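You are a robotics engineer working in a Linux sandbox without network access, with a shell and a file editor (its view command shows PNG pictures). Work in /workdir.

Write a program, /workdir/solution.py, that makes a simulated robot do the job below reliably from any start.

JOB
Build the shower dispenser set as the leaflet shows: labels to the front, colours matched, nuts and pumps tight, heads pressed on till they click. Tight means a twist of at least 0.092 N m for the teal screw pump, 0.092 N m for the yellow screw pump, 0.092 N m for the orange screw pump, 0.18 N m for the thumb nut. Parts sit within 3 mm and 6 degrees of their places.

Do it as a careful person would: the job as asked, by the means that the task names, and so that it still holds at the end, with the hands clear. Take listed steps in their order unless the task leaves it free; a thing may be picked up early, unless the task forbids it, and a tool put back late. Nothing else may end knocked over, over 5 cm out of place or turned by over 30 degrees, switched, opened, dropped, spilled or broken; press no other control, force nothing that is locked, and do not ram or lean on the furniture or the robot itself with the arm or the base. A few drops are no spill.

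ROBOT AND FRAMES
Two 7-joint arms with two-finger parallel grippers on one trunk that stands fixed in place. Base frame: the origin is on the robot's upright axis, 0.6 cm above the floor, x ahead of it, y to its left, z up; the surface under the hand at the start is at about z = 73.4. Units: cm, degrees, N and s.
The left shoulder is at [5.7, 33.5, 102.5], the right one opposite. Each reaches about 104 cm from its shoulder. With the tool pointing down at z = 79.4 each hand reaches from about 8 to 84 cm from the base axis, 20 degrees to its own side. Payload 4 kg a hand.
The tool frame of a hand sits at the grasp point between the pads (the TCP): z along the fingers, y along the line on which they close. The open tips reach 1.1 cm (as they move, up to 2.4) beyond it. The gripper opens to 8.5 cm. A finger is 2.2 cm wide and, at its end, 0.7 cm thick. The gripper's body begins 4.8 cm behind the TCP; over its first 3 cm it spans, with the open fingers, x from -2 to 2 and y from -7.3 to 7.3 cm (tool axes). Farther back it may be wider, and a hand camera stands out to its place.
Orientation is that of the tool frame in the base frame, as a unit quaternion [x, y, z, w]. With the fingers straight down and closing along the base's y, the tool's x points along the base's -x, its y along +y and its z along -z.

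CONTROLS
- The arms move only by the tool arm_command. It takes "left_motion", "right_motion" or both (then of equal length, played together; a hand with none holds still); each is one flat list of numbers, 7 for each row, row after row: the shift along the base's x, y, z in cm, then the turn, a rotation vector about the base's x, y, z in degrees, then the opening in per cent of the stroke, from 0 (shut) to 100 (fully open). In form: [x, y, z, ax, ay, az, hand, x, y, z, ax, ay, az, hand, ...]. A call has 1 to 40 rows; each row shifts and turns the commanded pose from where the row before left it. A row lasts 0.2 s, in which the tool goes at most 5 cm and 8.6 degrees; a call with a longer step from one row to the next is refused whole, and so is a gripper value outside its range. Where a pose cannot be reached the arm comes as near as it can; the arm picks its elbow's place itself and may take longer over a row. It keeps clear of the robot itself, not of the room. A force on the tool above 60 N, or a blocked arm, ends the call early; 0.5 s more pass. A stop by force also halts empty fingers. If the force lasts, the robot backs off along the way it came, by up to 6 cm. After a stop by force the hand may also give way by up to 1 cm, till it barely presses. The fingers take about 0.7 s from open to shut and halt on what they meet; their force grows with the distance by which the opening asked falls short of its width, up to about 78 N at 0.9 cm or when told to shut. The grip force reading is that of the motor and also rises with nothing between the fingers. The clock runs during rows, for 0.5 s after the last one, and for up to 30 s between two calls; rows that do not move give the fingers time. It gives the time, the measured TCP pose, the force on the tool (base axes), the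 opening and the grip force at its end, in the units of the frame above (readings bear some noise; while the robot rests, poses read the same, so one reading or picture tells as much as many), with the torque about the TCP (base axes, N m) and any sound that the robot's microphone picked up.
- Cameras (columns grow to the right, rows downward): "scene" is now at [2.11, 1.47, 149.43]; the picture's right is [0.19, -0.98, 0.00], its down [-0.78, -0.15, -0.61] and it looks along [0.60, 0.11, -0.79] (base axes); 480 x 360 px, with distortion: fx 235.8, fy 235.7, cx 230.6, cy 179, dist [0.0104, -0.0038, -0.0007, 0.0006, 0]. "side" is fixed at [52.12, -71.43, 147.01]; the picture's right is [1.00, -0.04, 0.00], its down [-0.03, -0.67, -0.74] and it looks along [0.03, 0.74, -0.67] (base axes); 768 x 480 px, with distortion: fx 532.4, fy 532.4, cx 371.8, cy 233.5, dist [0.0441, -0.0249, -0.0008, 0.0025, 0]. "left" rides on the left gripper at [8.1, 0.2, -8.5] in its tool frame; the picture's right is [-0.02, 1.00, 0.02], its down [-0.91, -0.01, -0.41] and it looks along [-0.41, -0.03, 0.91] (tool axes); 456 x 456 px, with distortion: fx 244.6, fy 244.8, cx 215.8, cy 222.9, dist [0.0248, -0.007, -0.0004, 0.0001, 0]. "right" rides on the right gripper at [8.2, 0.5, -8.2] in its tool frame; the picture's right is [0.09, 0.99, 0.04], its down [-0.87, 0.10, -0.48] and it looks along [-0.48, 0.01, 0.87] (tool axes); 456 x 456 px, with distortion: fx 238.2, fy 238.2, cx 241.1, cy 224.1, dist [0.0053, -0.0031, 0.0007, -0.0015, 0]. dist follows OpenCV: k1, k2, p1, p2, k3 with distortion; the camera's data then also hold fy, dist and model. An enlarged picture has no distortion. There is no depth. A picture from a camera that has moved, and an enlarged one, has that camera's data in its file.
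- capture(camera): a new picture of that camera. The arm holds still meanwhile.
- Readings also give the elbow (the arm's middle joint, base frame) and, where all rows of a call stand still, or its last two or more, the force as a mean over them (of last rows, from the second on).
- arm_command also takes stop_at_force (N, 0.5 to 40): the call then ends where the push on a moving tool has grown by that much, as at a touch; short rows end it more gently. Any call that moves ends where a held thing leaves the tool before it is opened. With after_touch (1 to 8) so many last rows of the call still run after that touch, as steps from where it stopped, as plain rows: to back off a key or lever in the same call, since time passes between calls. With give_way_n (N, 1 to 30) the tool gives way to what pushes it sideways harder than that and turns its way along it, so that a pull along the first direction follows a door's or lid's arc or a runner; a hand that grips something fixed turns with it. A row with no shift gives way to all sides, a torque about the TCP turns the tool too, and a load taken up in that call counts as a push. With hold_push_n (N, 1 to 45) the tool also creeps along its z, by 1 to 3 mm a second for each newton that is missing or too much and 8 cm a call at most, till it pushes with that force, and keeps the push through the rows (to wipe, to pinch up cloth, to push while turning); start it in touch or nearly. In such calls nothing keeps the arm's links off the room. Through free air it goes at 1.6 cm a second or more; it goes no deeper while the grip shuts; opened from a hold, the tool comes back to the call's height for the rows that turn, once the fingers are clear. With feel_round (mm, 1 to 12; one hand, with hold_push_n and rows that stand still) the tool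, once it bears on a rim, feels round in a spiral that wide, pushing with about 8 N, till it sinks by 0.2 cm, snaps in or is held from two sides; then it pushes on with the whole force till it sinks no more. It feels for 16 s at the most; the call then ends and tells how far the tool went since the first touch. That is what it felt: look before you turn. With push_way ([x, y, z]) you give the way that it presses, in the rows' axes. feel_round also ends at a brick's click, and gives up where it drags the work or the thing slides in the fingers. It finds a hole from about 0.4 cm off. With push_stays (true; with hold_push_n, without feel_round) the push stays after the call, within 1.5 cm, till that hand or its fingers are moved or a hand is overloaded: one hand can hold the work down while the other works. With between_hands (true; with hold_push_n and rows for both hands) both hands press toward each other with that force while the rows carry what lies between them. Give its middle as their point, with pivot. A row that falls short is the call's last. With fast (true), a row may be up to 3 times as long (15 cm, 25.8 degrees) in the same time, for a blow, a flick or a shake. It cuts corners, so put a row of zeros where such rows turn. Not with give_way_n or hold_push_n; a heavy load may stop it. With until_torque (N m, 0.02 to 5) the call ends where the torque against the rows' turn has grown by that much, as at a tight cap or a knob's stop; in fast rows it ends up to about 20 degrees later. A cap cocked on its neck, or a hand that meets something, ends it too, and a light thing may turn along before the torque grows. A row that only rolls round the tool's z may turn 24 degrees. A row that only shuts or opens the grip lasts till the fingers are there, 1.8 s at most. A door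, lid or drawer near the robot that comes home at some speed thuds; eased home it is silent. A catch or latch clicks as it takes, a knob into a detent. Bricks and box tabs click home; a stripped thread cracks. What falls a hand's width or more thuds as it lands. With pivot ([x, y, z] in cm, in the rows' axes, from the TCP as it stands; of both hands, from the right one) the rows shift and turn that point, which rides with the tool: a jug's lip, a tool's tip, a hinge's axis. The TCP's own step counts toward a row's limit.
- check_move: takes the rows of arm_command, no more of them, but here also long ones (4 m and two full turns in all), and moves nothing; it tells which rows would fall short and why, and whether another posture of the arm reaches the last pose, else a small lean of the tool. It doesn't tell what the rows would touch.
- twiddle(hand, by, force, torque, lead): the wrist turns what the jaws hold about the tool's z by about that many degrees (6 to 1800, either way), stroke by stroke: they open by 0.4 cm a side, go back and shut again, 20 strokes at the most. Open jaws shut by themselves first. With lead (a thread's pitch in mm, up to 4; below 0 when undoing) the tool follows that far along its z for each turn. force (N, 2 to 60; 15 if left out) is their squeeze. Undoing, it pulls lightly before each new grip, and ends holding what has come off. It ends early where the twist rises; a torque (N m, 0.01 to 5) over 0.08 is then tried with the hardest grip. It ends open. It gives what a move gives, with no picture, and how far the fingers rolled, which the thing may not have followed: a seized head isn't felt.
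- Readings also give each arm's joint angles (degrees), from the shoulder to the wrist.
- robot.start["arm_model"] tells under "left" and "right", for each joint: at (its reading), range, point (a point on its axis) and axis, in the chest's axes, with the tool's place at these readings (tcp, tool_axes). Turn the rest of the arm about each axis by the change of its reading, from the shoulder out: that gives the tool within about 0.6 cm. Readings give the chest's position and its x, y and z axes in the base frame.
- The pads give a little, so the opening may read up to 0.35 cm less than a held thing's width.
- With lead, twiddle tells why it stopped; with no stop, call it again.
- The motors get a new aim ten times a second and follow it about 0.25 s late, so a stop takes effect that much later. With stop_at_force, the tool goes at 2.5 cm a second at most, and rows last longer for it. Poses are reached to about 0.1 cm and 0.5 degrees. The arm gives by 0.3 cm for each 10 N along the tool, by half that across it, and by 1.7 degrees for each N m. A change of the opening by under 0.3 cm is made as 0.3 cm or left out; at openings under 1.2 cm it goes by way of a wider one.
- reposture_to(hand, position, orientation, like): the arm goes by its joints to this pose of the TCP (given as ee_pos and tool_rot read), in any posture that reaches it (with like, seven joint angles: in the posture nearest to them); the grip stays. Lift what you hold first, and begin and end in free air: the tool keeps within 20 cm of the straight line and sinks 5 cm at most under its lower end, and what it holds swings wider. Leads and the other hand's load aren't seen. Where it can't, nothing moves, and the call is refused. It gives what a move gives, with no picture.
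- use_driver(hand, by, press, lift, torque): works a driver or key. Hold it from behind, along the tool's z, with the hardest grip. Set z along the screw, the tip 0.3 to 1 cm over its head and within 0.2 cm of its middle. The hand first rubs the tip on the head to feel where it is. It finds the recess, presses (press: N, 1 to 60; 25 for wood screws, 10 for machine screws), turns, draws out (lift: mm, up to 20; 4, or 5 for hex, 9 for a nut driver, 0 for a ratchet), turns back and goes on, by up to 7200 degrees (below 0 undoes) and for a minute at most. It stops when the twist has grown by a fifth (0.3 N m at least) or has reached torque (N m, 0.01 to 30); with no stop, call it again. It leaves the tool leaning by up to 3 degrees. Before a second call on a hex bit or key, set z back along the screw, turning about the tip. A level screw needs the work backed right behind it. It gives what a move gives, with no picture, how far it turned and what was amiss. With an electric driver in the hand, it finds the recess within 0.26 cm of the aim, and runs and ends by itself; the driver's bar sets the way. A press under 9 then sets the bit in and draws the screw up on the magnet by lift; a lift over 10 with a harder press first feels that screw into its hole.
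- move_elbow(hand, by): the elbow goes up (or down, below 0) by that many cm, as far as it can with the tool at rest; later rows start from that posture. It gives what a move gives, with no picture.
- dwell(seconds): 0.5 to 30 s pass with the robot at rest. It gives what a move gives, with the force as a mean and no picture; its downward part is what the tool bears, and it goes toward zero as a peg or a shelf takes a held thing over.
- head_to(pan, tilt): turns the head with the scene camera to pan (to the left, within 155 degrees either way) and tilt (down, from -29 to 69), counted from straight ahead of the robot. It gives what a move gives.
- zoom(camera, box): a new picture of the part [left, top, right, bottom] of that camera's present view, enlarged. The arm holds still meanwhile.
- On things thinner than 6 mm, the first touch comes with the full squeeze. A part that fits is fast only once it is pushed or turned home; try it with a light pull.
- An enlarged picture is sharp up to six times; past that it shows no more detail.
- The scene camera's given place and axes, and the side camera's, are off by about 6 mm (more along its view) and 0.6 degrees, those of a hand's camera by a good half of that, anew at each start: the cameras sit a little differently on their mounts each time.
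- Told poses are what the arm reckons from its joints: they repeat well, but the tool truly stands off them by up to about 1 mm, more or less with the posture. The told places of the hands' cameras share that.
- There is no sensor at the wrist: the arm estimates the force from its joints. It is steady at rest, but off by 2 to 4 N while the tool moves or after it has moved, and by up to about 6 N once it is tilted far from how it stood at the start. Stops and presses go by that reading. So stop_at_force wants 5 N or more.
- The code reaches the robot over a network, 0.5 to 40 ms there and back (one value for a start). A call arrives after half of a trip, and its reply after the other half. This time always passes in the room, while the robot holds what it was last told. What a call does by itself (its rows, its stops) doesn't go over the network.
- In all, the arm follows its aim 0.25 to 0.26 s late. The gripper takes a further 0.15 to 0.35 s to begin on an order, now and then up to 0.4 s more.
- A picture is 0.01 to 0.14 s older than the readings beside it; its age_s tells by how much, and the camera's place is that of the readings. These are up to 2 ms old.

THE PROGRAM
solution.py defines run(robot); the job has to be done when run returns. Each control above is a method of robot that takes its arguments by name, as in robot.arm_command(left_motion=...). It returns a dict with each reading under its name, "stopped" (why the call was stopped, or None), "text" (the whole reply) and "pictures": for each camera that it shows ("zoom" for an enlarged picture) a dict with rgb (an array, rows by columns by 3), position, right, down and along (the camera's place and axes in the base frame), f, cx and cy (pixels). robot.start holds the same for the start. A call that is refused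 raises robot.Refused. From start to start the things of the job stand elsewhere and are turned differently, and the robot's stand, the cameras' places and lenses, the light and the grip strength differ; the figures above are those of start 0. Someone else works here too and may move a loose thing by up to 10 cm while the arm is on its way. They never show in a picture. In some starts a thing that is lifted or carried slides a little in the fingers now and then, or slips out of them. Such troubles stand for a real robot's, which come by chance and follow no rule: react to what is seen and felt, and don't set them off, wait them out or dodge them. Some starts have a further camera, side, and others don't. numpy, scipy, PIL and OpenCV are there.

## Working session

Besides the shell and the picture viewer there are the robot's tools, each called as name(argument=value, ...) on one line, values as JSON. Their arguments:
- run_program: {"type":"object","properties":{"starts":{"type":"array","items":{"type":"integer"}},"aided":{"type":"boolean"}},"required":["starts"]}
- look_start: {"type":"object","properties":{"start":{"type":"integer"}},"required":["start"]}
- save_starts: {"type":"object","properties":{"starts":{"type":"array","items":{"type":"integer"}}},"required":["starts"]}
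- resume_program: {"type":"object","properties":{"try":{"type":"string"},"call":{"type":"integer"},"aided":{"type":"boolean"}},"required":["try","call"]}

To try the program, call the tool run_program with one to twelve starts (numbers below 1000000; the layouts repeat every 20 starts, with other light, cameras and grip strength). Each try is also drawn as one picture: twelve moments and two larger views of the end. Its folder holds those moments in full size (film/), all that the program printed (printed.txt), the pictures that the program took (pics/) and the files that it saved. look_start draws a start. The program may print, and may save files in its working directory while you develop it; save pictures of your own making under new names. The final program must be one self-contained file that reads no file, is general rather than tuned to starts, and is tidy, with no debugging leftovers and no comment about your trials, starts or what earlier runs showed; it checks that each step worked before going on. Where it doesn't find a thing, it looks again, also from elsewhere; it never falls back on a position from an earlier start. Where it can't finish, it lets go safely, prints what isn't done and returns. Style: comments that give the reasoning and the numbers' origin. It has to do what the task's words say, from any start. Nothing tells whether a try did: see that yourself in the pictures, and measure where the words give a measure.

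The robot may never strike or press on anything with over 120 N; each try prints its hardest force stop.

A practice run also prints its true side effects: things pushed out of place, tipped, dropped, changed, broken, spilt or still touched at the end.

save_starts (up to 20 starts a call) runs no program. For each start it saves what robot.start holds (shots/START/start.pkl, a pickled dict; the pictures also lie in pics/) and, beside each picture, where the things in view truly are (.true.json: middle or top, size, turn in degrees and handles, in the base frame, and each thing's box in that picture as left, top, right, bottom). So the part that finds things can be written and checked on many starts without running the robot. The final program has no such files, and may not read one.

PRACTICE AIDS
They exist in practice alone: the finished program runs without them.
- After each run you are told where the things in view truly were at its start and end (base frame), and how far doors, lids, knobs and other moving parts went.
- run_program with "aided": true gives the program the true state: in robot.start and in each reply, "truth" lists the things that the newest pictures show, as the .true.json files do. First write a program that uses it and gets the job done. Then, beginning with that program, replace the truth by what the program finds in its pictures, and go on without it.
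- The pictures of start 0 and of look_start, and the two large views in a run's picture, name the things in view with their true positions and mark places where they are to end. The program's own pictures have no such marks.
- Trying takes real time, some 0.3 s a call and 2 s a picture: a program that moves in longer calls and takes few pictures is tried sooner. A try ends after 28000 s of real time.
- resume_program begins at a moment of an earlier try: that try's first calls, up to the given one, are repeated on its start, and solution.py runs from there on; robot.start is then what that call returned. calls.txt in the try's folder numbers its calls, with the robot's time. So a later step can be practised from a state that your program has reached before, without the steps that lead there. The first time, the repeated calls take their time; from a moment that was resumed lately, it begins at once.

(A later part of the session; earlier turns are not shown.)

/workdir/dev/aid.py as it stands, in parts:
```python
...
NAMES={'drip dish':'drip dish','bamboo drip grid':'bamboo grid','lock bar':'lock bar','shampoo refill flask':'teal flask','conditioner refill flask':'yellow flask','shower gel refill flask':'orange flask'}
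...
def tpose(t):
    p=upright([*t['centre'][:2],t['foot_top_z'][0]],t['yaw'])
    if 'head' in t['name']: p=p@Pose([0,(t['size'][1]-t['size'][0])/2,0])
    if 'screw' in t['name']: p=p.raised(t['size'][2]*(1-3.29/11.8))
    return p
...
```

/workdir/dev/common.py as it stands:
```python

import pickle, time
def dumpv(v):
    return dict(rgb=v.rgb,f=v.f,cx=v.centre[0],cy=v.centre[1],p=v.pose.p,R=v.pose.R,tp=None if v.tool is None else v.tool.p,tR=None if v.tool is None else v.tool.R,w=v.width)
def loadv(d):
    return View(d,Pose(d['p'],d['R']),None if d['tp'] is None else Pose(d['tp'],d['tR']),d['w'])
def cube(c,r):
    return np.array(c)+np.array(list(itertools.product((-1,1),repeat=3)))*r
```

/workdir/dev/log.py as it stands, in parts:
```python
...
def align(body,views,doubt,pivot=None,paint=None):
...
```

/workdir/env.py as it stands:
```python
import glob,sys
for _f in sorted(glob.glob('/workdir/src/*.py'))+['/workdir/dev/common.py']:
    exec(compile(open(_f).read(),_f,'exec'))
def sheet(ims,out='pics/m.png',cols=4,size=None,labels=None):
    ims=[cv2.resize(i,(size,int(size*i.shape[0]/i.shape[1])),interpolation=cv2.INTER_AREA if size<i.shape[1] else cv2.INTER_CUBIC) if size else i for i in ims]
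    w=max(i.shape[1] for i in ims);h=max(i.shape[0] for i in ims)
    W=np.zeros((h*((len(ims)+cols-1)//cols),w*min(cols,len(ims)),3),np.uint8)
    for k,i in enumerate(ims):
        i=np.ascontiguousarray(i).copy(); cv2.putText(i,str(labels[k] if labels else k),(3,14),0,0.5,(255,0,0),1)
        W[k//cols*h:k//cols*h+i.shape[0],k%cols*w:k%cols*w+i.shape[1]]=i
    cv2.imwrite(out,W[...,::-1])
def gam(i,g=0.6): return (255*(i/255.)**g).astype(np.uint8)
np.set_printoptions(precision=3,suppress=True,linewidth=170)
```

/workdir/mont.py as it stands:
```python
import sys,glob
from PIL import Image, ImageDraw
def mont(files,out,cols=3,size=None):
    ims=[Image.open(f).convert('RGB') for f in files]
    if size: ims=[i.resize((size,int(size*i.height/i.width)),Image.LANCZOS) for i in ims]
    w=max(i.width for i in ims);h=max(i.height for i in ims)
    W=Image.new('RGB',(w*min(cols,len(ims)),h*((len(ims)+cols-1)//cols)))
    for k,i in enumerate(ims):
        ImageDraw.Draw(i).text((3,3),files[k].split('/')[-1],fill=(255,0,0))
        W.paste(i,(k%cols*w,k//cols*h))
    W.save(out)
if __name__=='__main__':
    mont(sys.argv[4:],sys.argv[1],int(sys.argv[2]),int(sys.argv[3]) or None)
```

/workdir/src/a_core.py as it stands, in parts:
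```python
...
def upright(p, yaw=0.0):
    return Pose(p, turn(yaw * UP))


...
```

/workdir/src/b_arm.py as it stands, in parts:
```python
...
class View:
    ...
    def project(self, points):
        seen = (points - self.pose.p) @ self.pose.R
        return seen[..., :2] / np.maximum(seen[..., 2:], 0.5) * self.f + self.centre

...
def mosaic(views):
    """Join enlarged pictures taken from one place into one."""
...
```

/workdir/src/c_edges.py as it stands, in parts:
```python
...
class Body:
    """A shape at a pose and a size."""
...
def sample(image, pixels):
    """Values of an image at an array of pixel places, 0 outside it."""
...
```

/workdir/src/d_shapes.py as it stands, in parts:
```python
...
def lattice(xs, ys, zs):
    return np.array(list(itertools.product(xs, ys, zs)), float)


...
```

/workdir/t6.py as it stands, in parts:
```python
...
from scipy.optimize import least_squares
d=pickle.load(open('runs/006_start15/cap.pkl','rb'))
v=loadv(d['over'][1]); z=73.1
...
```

View /workdir/pics/m.png

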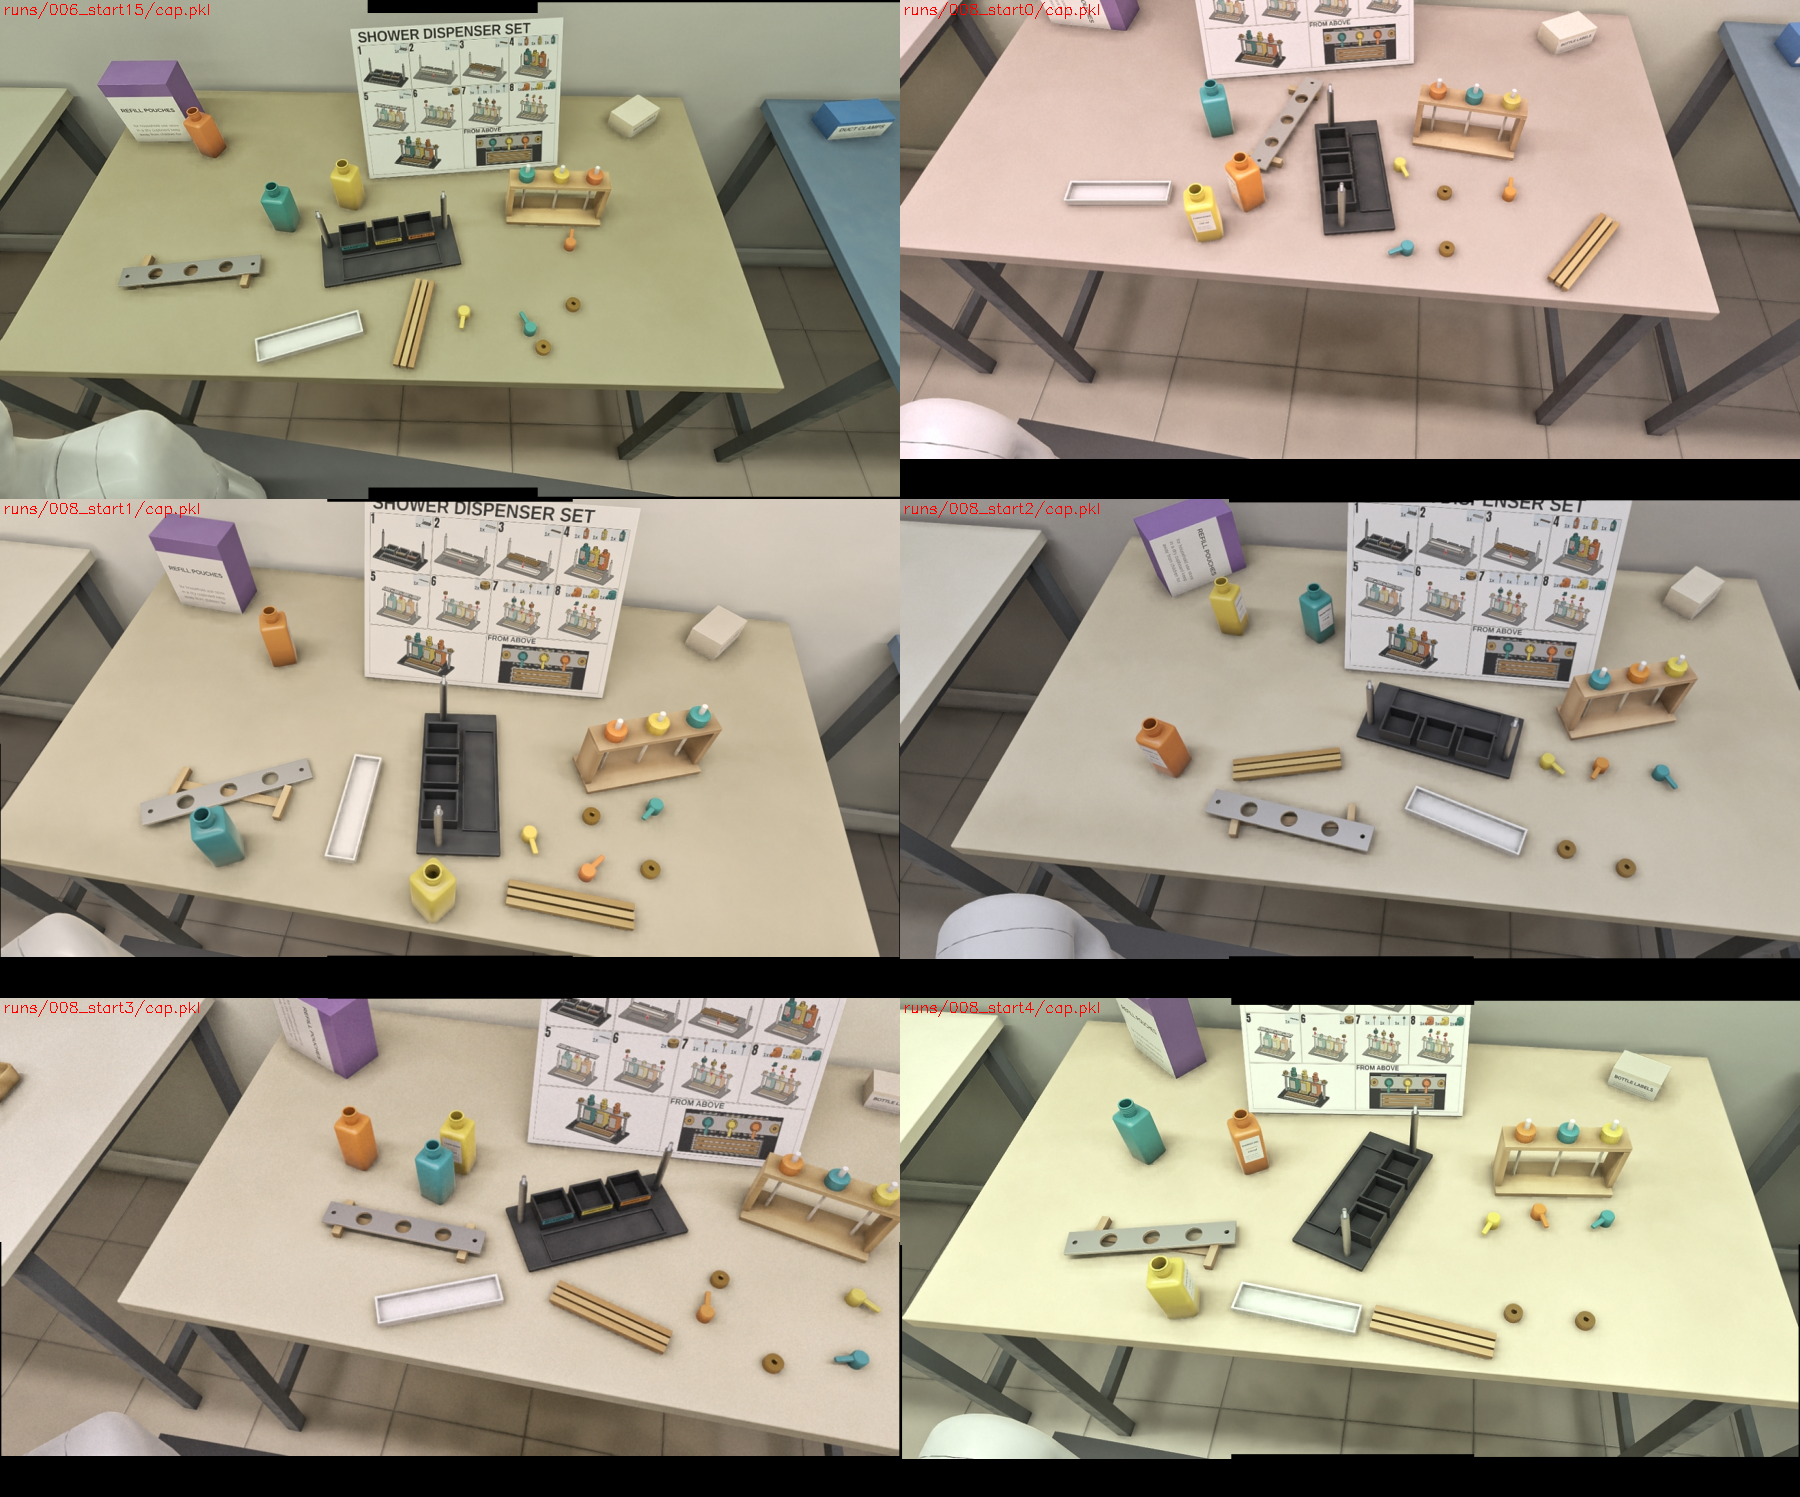

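View /workdir/pics/one.png

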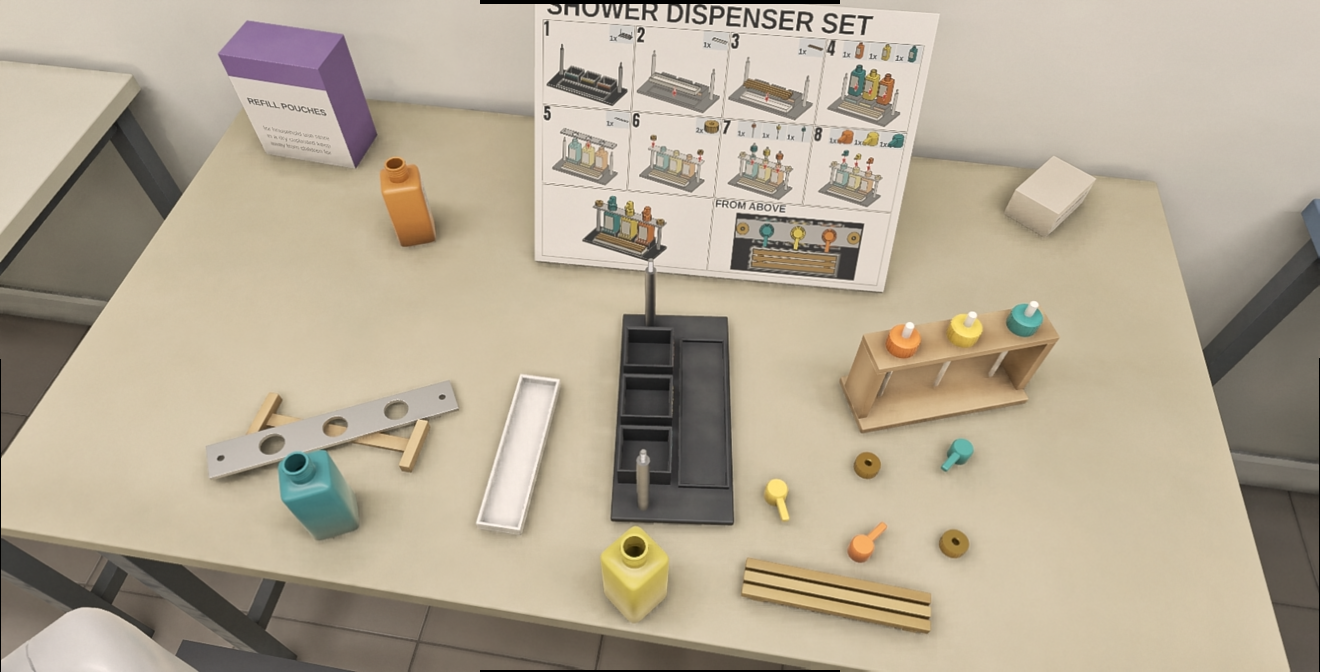

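```bash
cd /workdir && cat > t7.py <<'E'
from env import *
exec(open('dev/aid.py').read())
import collections
S=collections.defaultdict(list)
for f in sorted(glob.glob('runs/00[68]*/cap.pkl')):
    d=pickle.load(open(f,'rb')); V=mosaic([loadv(x) for x in d['over']])
    T={(t['name'],tuple(t['centre'])):t for t in d['truth']}.values()
    st=[t for t in T if 'stand' in t['name']][0]; size=st['size'][0]/25.14
    rgb=V.rgb.astype(np.float32)
    tab=np.median(sample(rgb,V.project(lattice(range(45,80,2),range(-25,50,2),[74]))),0)
    S['table'].append(np.r_[tab,0,0,0])
    for t in T:
        n=NAMES.get(t['name'],t['name']); k=n.split()[-1]
        if k+'_shape' not in globals(): continue
        b,q=align(Body(globals()[k+'_shape'](),tpose(t),size),[V],[2,2,0,0,0,2,0])
        c=np.median(sample(rgb,V.project(b(b.shape.core))),0)/tab
        w=(c*[.76,.72,.61]).astype(np.float32)
        S[n].append([*c,*cv2.cvtColor(w[None,None],cv2.COLOR_RGB2HSV)[0,0]])
print(np.array(S['table'])[:,:3])
np.set_printoptions(precision=2)
for n,v in sorted(S.items()): print('%-16s'%n,np.min(v,0),np.median(v,0),np.max(v,0))
E
python t7.py
```

```text
[[223.881 195.064 181.561]
 [170.302 165.318 122.463]
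 [224.62  195.918 182.774]
 [200.839 186.265 159.076]
 [184.031 174.734 158.715]
 [205.744 191.018 168.923]
 [232.843 230.156 188.066]
 [184.126 159.929 147.549]
 [180.703 168.166 153.503]
 [193.091 189.825 153.438]
 [203.188 173.861 137.368]
 [201.941 167.045 158.641]]
bamboo grid      [ 0.99  0.89  0.67 37.08  0.35  0.75] [ 1.04  0.96  0.75 41.95  0.42  0.79] [ 1.18  1.09  0.93 46.13  0.51  0.9 ]
dispenser stand  [ 0.32  0.31  0.35 13.81  0.01  0.24] [ 0.35  0.38  0.41 67.03  0.07  0.28] [  0.44   0.49   0.56 346.44   0.15   0.35]
drip dish        [ 1.    1.05  1.17 34.67  0.02  0.76] [ 1.11  1.18  1.31 74.76  0.05  0.86] [  1.28   1.36   1.68 287.46   0.11   1.02]
lock bar         [ 0.81  0.84  0.93 34.99  0.01  0.61] [ 0.92  0.97  1.07 58.34  0.06  0.7 ] [  1.     1.09   1.26 301.39   0.14   0.78]
orange flask     [ 0.9   0.59  0.35 23.91  0.55  0.68] [ 1.01  0.72  0.4  30.8   0.67  0.77] [ 1.12  0.8   0.57 35.95  0.71  0.85]
orange head      [ 1.02  0.8   0.47 28.46  0.56  0.77] [ 1.12  0.89  0.52 34.28  0.61  0.85] [ 1.27  1.03  0.69 38.    0.67  0.96]
orange pump      [ 0.96  0.74  0.44 26.96  0.53  0.73] [ 1.09  0.79  0.52 32.45  0.59  0.83] [ 1.19  0.89  0.66 35.53  0.68  0.9 ]
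pump rack        [ 0.9   0.82  0.67 38.73  0.34  0.69] [ 0.97  0.9   0.75 40.98  0.37  0.74] [ 1.09  1.02  0.85 46.73  0.45  0.83]
table            [170.3  159.93 122.46   0.     0.     0.  ] [201.39 180.5  158.68   0.     0.     0.  ] [232.84 230.16 188.07   0.     0.     0.  ]
teal flask       [  0.37   0.67   0.71 164.37   0.33   0.48] [  0.4    0.73   0.82 169.34   0.43   0.52] [  0.46   0.82   0.99 184.22   0.49   0.6 ]
teal head        [  0.41   0.83   0.95 164.51   0.39   0.61] [  0.49   0.96   1.06 173.52   0.45   0.69] [  0.57   1.07   1.27 189.52   0.53   0.77]
teal pump        [  0.37   0.79   0.86 163.35   0.38   0.57] [  0.47   0.87   1.   173.53   0.43   0.63] [  0.5    0.99   1.13 188.92   0.56   0.72]
thumb nut        [ 0.69  0.59  0.29 37.83  0.52  0.52] [ 0.77  0.64  0.4  39.77  0.61  0.58] [ 0.95  0.81  0.52 46.33  0.68  0.72]
yellow flask     [ 0.86  0.83  0.47 46.49  0.48  0.65] [ 1.01  0.96  0.55 50.48  0.54  0.77] [ 1.13  1.09  0.64 57.62  0.63  0.86]
yellow head      [ 1.04  1.03  0.61 49.66  0.45  0.79] [ 1.14  1.2   0.71 53.68  0.5   0.87] [ 1.37  1.35  0.94 63.25  0.58  1.04]
yellow pump      [ 0.98  0.98  0.6  49.51  0.45  0.75] [ 1.08  1.08  0.67 54.06  0.51  0.82] [ 1.21  1.21  0.81 58.94  0.59  0.92]
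```

```bash
cd /workdir && cat > t11.py <<'E'
from env import *
import json
for s in range(23):
    d=pickle.load(open(f'shots/{s}/start.pkl','rb'))
    for c in ('scene','side','left','right'):
        try: T=json.load(open(f'shots/{s}/pics/000_{c}.true.json'))
        except Exception: continue
        T=T['things'] if isinstance(T,dict) and 'things' in T else T
        L=[t for t in T if 'leaf' in t['name'] or 'box' in t['name']]
        if L: print(s,c,[(t['name'],t['centre'],t['size'],t['yaw'],t['tilt'],t['foot_top_z']) for t in L]); break
E
python t11.py; grep -n -B12 -A3 "left the tool" runs/016_start0/log.txt | cut -c1-260
```

```text
87-   stroke 260 turned 1432 M 0.08 idle -0.08 [-2.6  0.2  1.7] [-0.12 -0.02 -0.46] 2.32 21.9
88-   stroke 260 turned 1692 M 0.04 idle 0.09 [-3.8 -0.1  1.8] [-0.02  0.09 -0.44] 2.24 19.3
89-   stroke 260 turned 1952 M 0.09 idle 0.08 [-1.8 -0.3  0.1] [ 0.01  0.07 -0.61] 2.24 16.1
90-   stroke 260 turned 2212 M 0.11 idle 0.07 [-1.4 -0.3  2.9] [ 0.07  0.08 -0.46] 2.24 16.9
91-   twists [0.48 0.27 0.43 0.25 0.26 0.42]
92-   fit052 check q=0.67 d [ 0.1   0.2   0.08  0.21 -0.03  0.  ] at [53.5  10.49 83.62] yaw 44.6 size 0.971 0.2s
93-   fit053 check q=0.30 d [ 0.04 -0.58  0.    0.    0.   -3.67] at [64.45  9.77 73.41] yaw 10.9 size 0.969 0.3s
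94-check first thumb nut [ 0.05  0.07  0.08  0.21 -0.04  3.67]
95-== saved first_thumb_nut call 271 t 395.6
96-plan second thumb nut left cost 2.4 w 2.3 lean 7
97-   fit054 look q=0.55 d [-0.09 -0.02  0.    0.    0.    0.  ] at [62.71 -5.62 73.4 ] yaw -135.0 size 0.971 0.2s
98-   fit055 look q=0.55 d [ 0.02 -0.08  0.    0.    0.    0.  ] at [62.73 -5.7  73.4 ] yaw -135.0 size 0.971 0.2s
99:   #284 t=411 arm_command {} l [62.56, -5.78, 93.44] F [-1.3, 1.3, 1.7] M [-0.21, -0.26, 0.2] w 0.0 45.4 stopped in row 5 (left hand): the held thing left the tool; the commanded pose is now the measured one
100:SETBACK second thumb nut the left arm was stopped: stopped in row 5 (left hand): the held thing left the tool; the commanded pose is now the measured one
101-473.1461236476898
```

View /workdir/pics/m2.png

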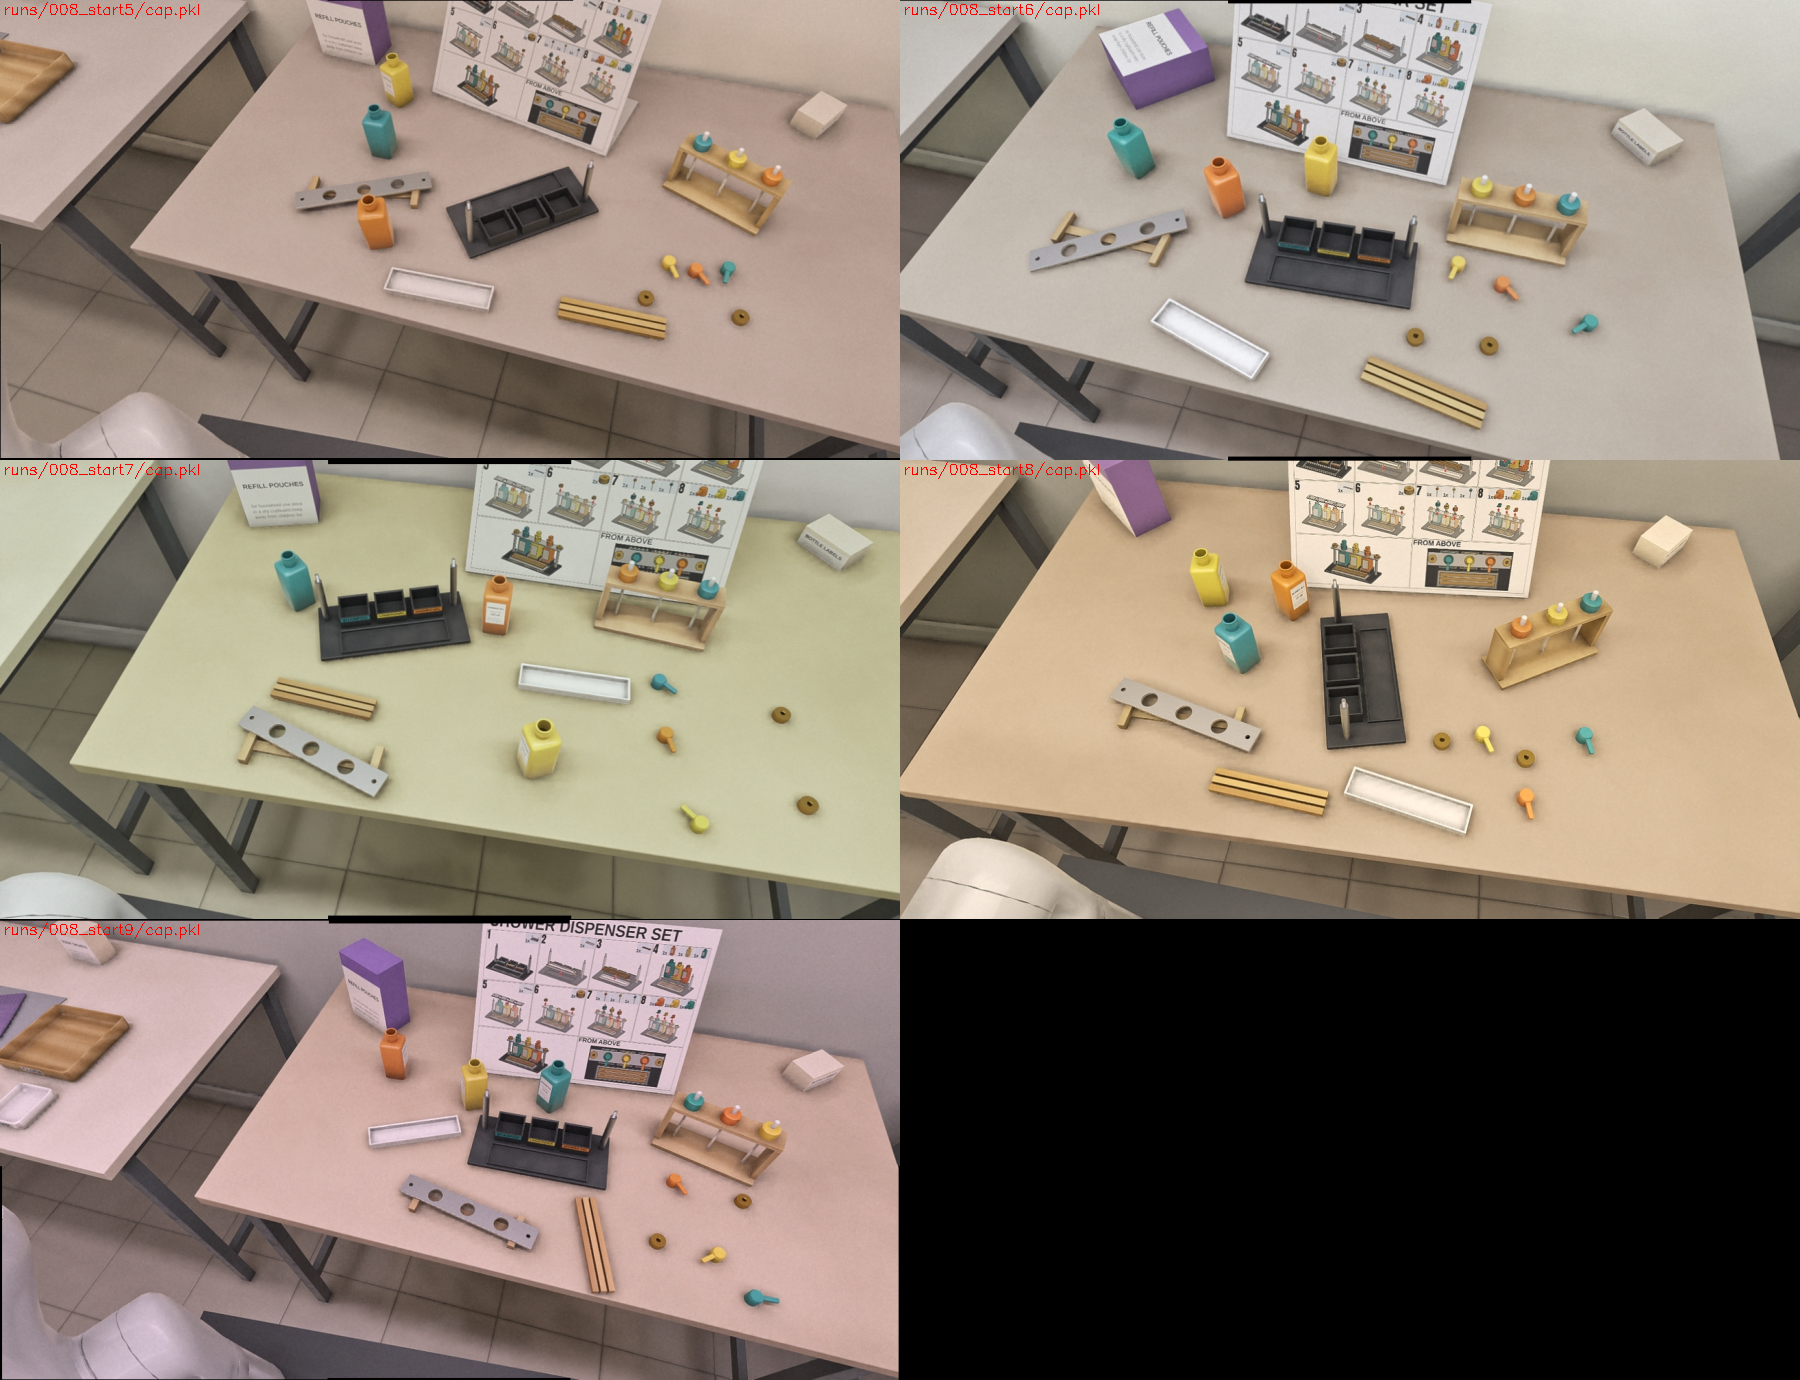

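```bash
cd /workdir && cat > t11.py <<'E'
from env import *
exec(open('dev/aid.py').read())
from scipy.optimize import least_squares
ims=[]
for f,C in (('runs/006_start15/cap.pkl',np.array([[369,179],[557,170],[563,18],[351,29]])*1175/900),):
    d=pickle.load(open(f,'rb')); V=mosaic([loadv(x) for x in d['over']])
    st=[t for t in d['truth'] if 'stand' in t['name']][0]; z=st['foot_top_z'][0]
    def P(x,u,v): 
        a=np.radians(x[3]); return upright([x[0],x[1],z],x[2])(np.stack([u,v*np.cos(a),v*np.sin(a)],-1))
    r=least_squares(lambda x:(V.project(P(x,np.array([-1,1,1,-1])*x[4],np.array([0,0,1,1])*x[5]))-C).ravel(),[80,0,-90,58,19.7,28])
    print(r.x,r.fun)
    u,v=np.meshgrid(np.arange(-22,22,1/25),np.arange(31,-2,-1/25))
    im=sample(V.rgb,V.project(P(r.x,u,v))).copy()
    for k in range(-20,21,5): cv2.putText(im,str(k),(int((k+22)*25),15),0,.5,(255,0,0)); im[::6,int((k+22)*25)]=(255,0,0)
    for k in range(0,31,5): cv2.putText(im,str(k),(0,int((31-k)*25)),0,.5,(255,0,0)); im[int((31-k)*25),::6]=(255,0,0)
    ims.append(im)
sheet(ims,cols=1)
E
python t11.py
```

```text
[ 73.138   9.575 -77.632  57.881  19.742  28.589] [-0.183  1.155 -0.19  -1.15   0.158  1.103  0.172 -1.104]
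```

View /workdir/pics/m.png

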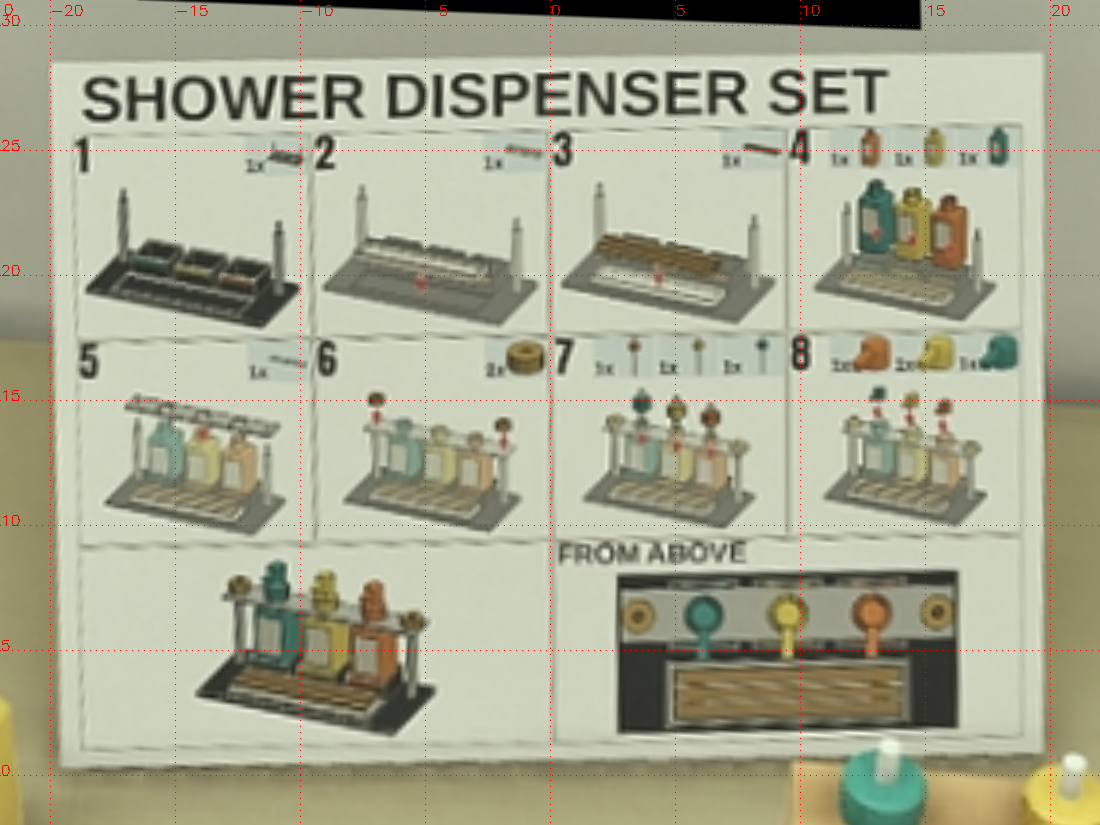

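```bash
cd /workdir && ls runs/016_start14/pics | head -8; ls runs/016_start14/pics | wc -l; python mont.py pics/m.png 8 220 $(ls runs/016_start14/pics/*.png | sed -n '5,52p')
```

```text
000_left.json
000_left.png
000_right.json
000_right.png
000_scene.json
000_scene.png
000_side.json
000_side.png
254
```

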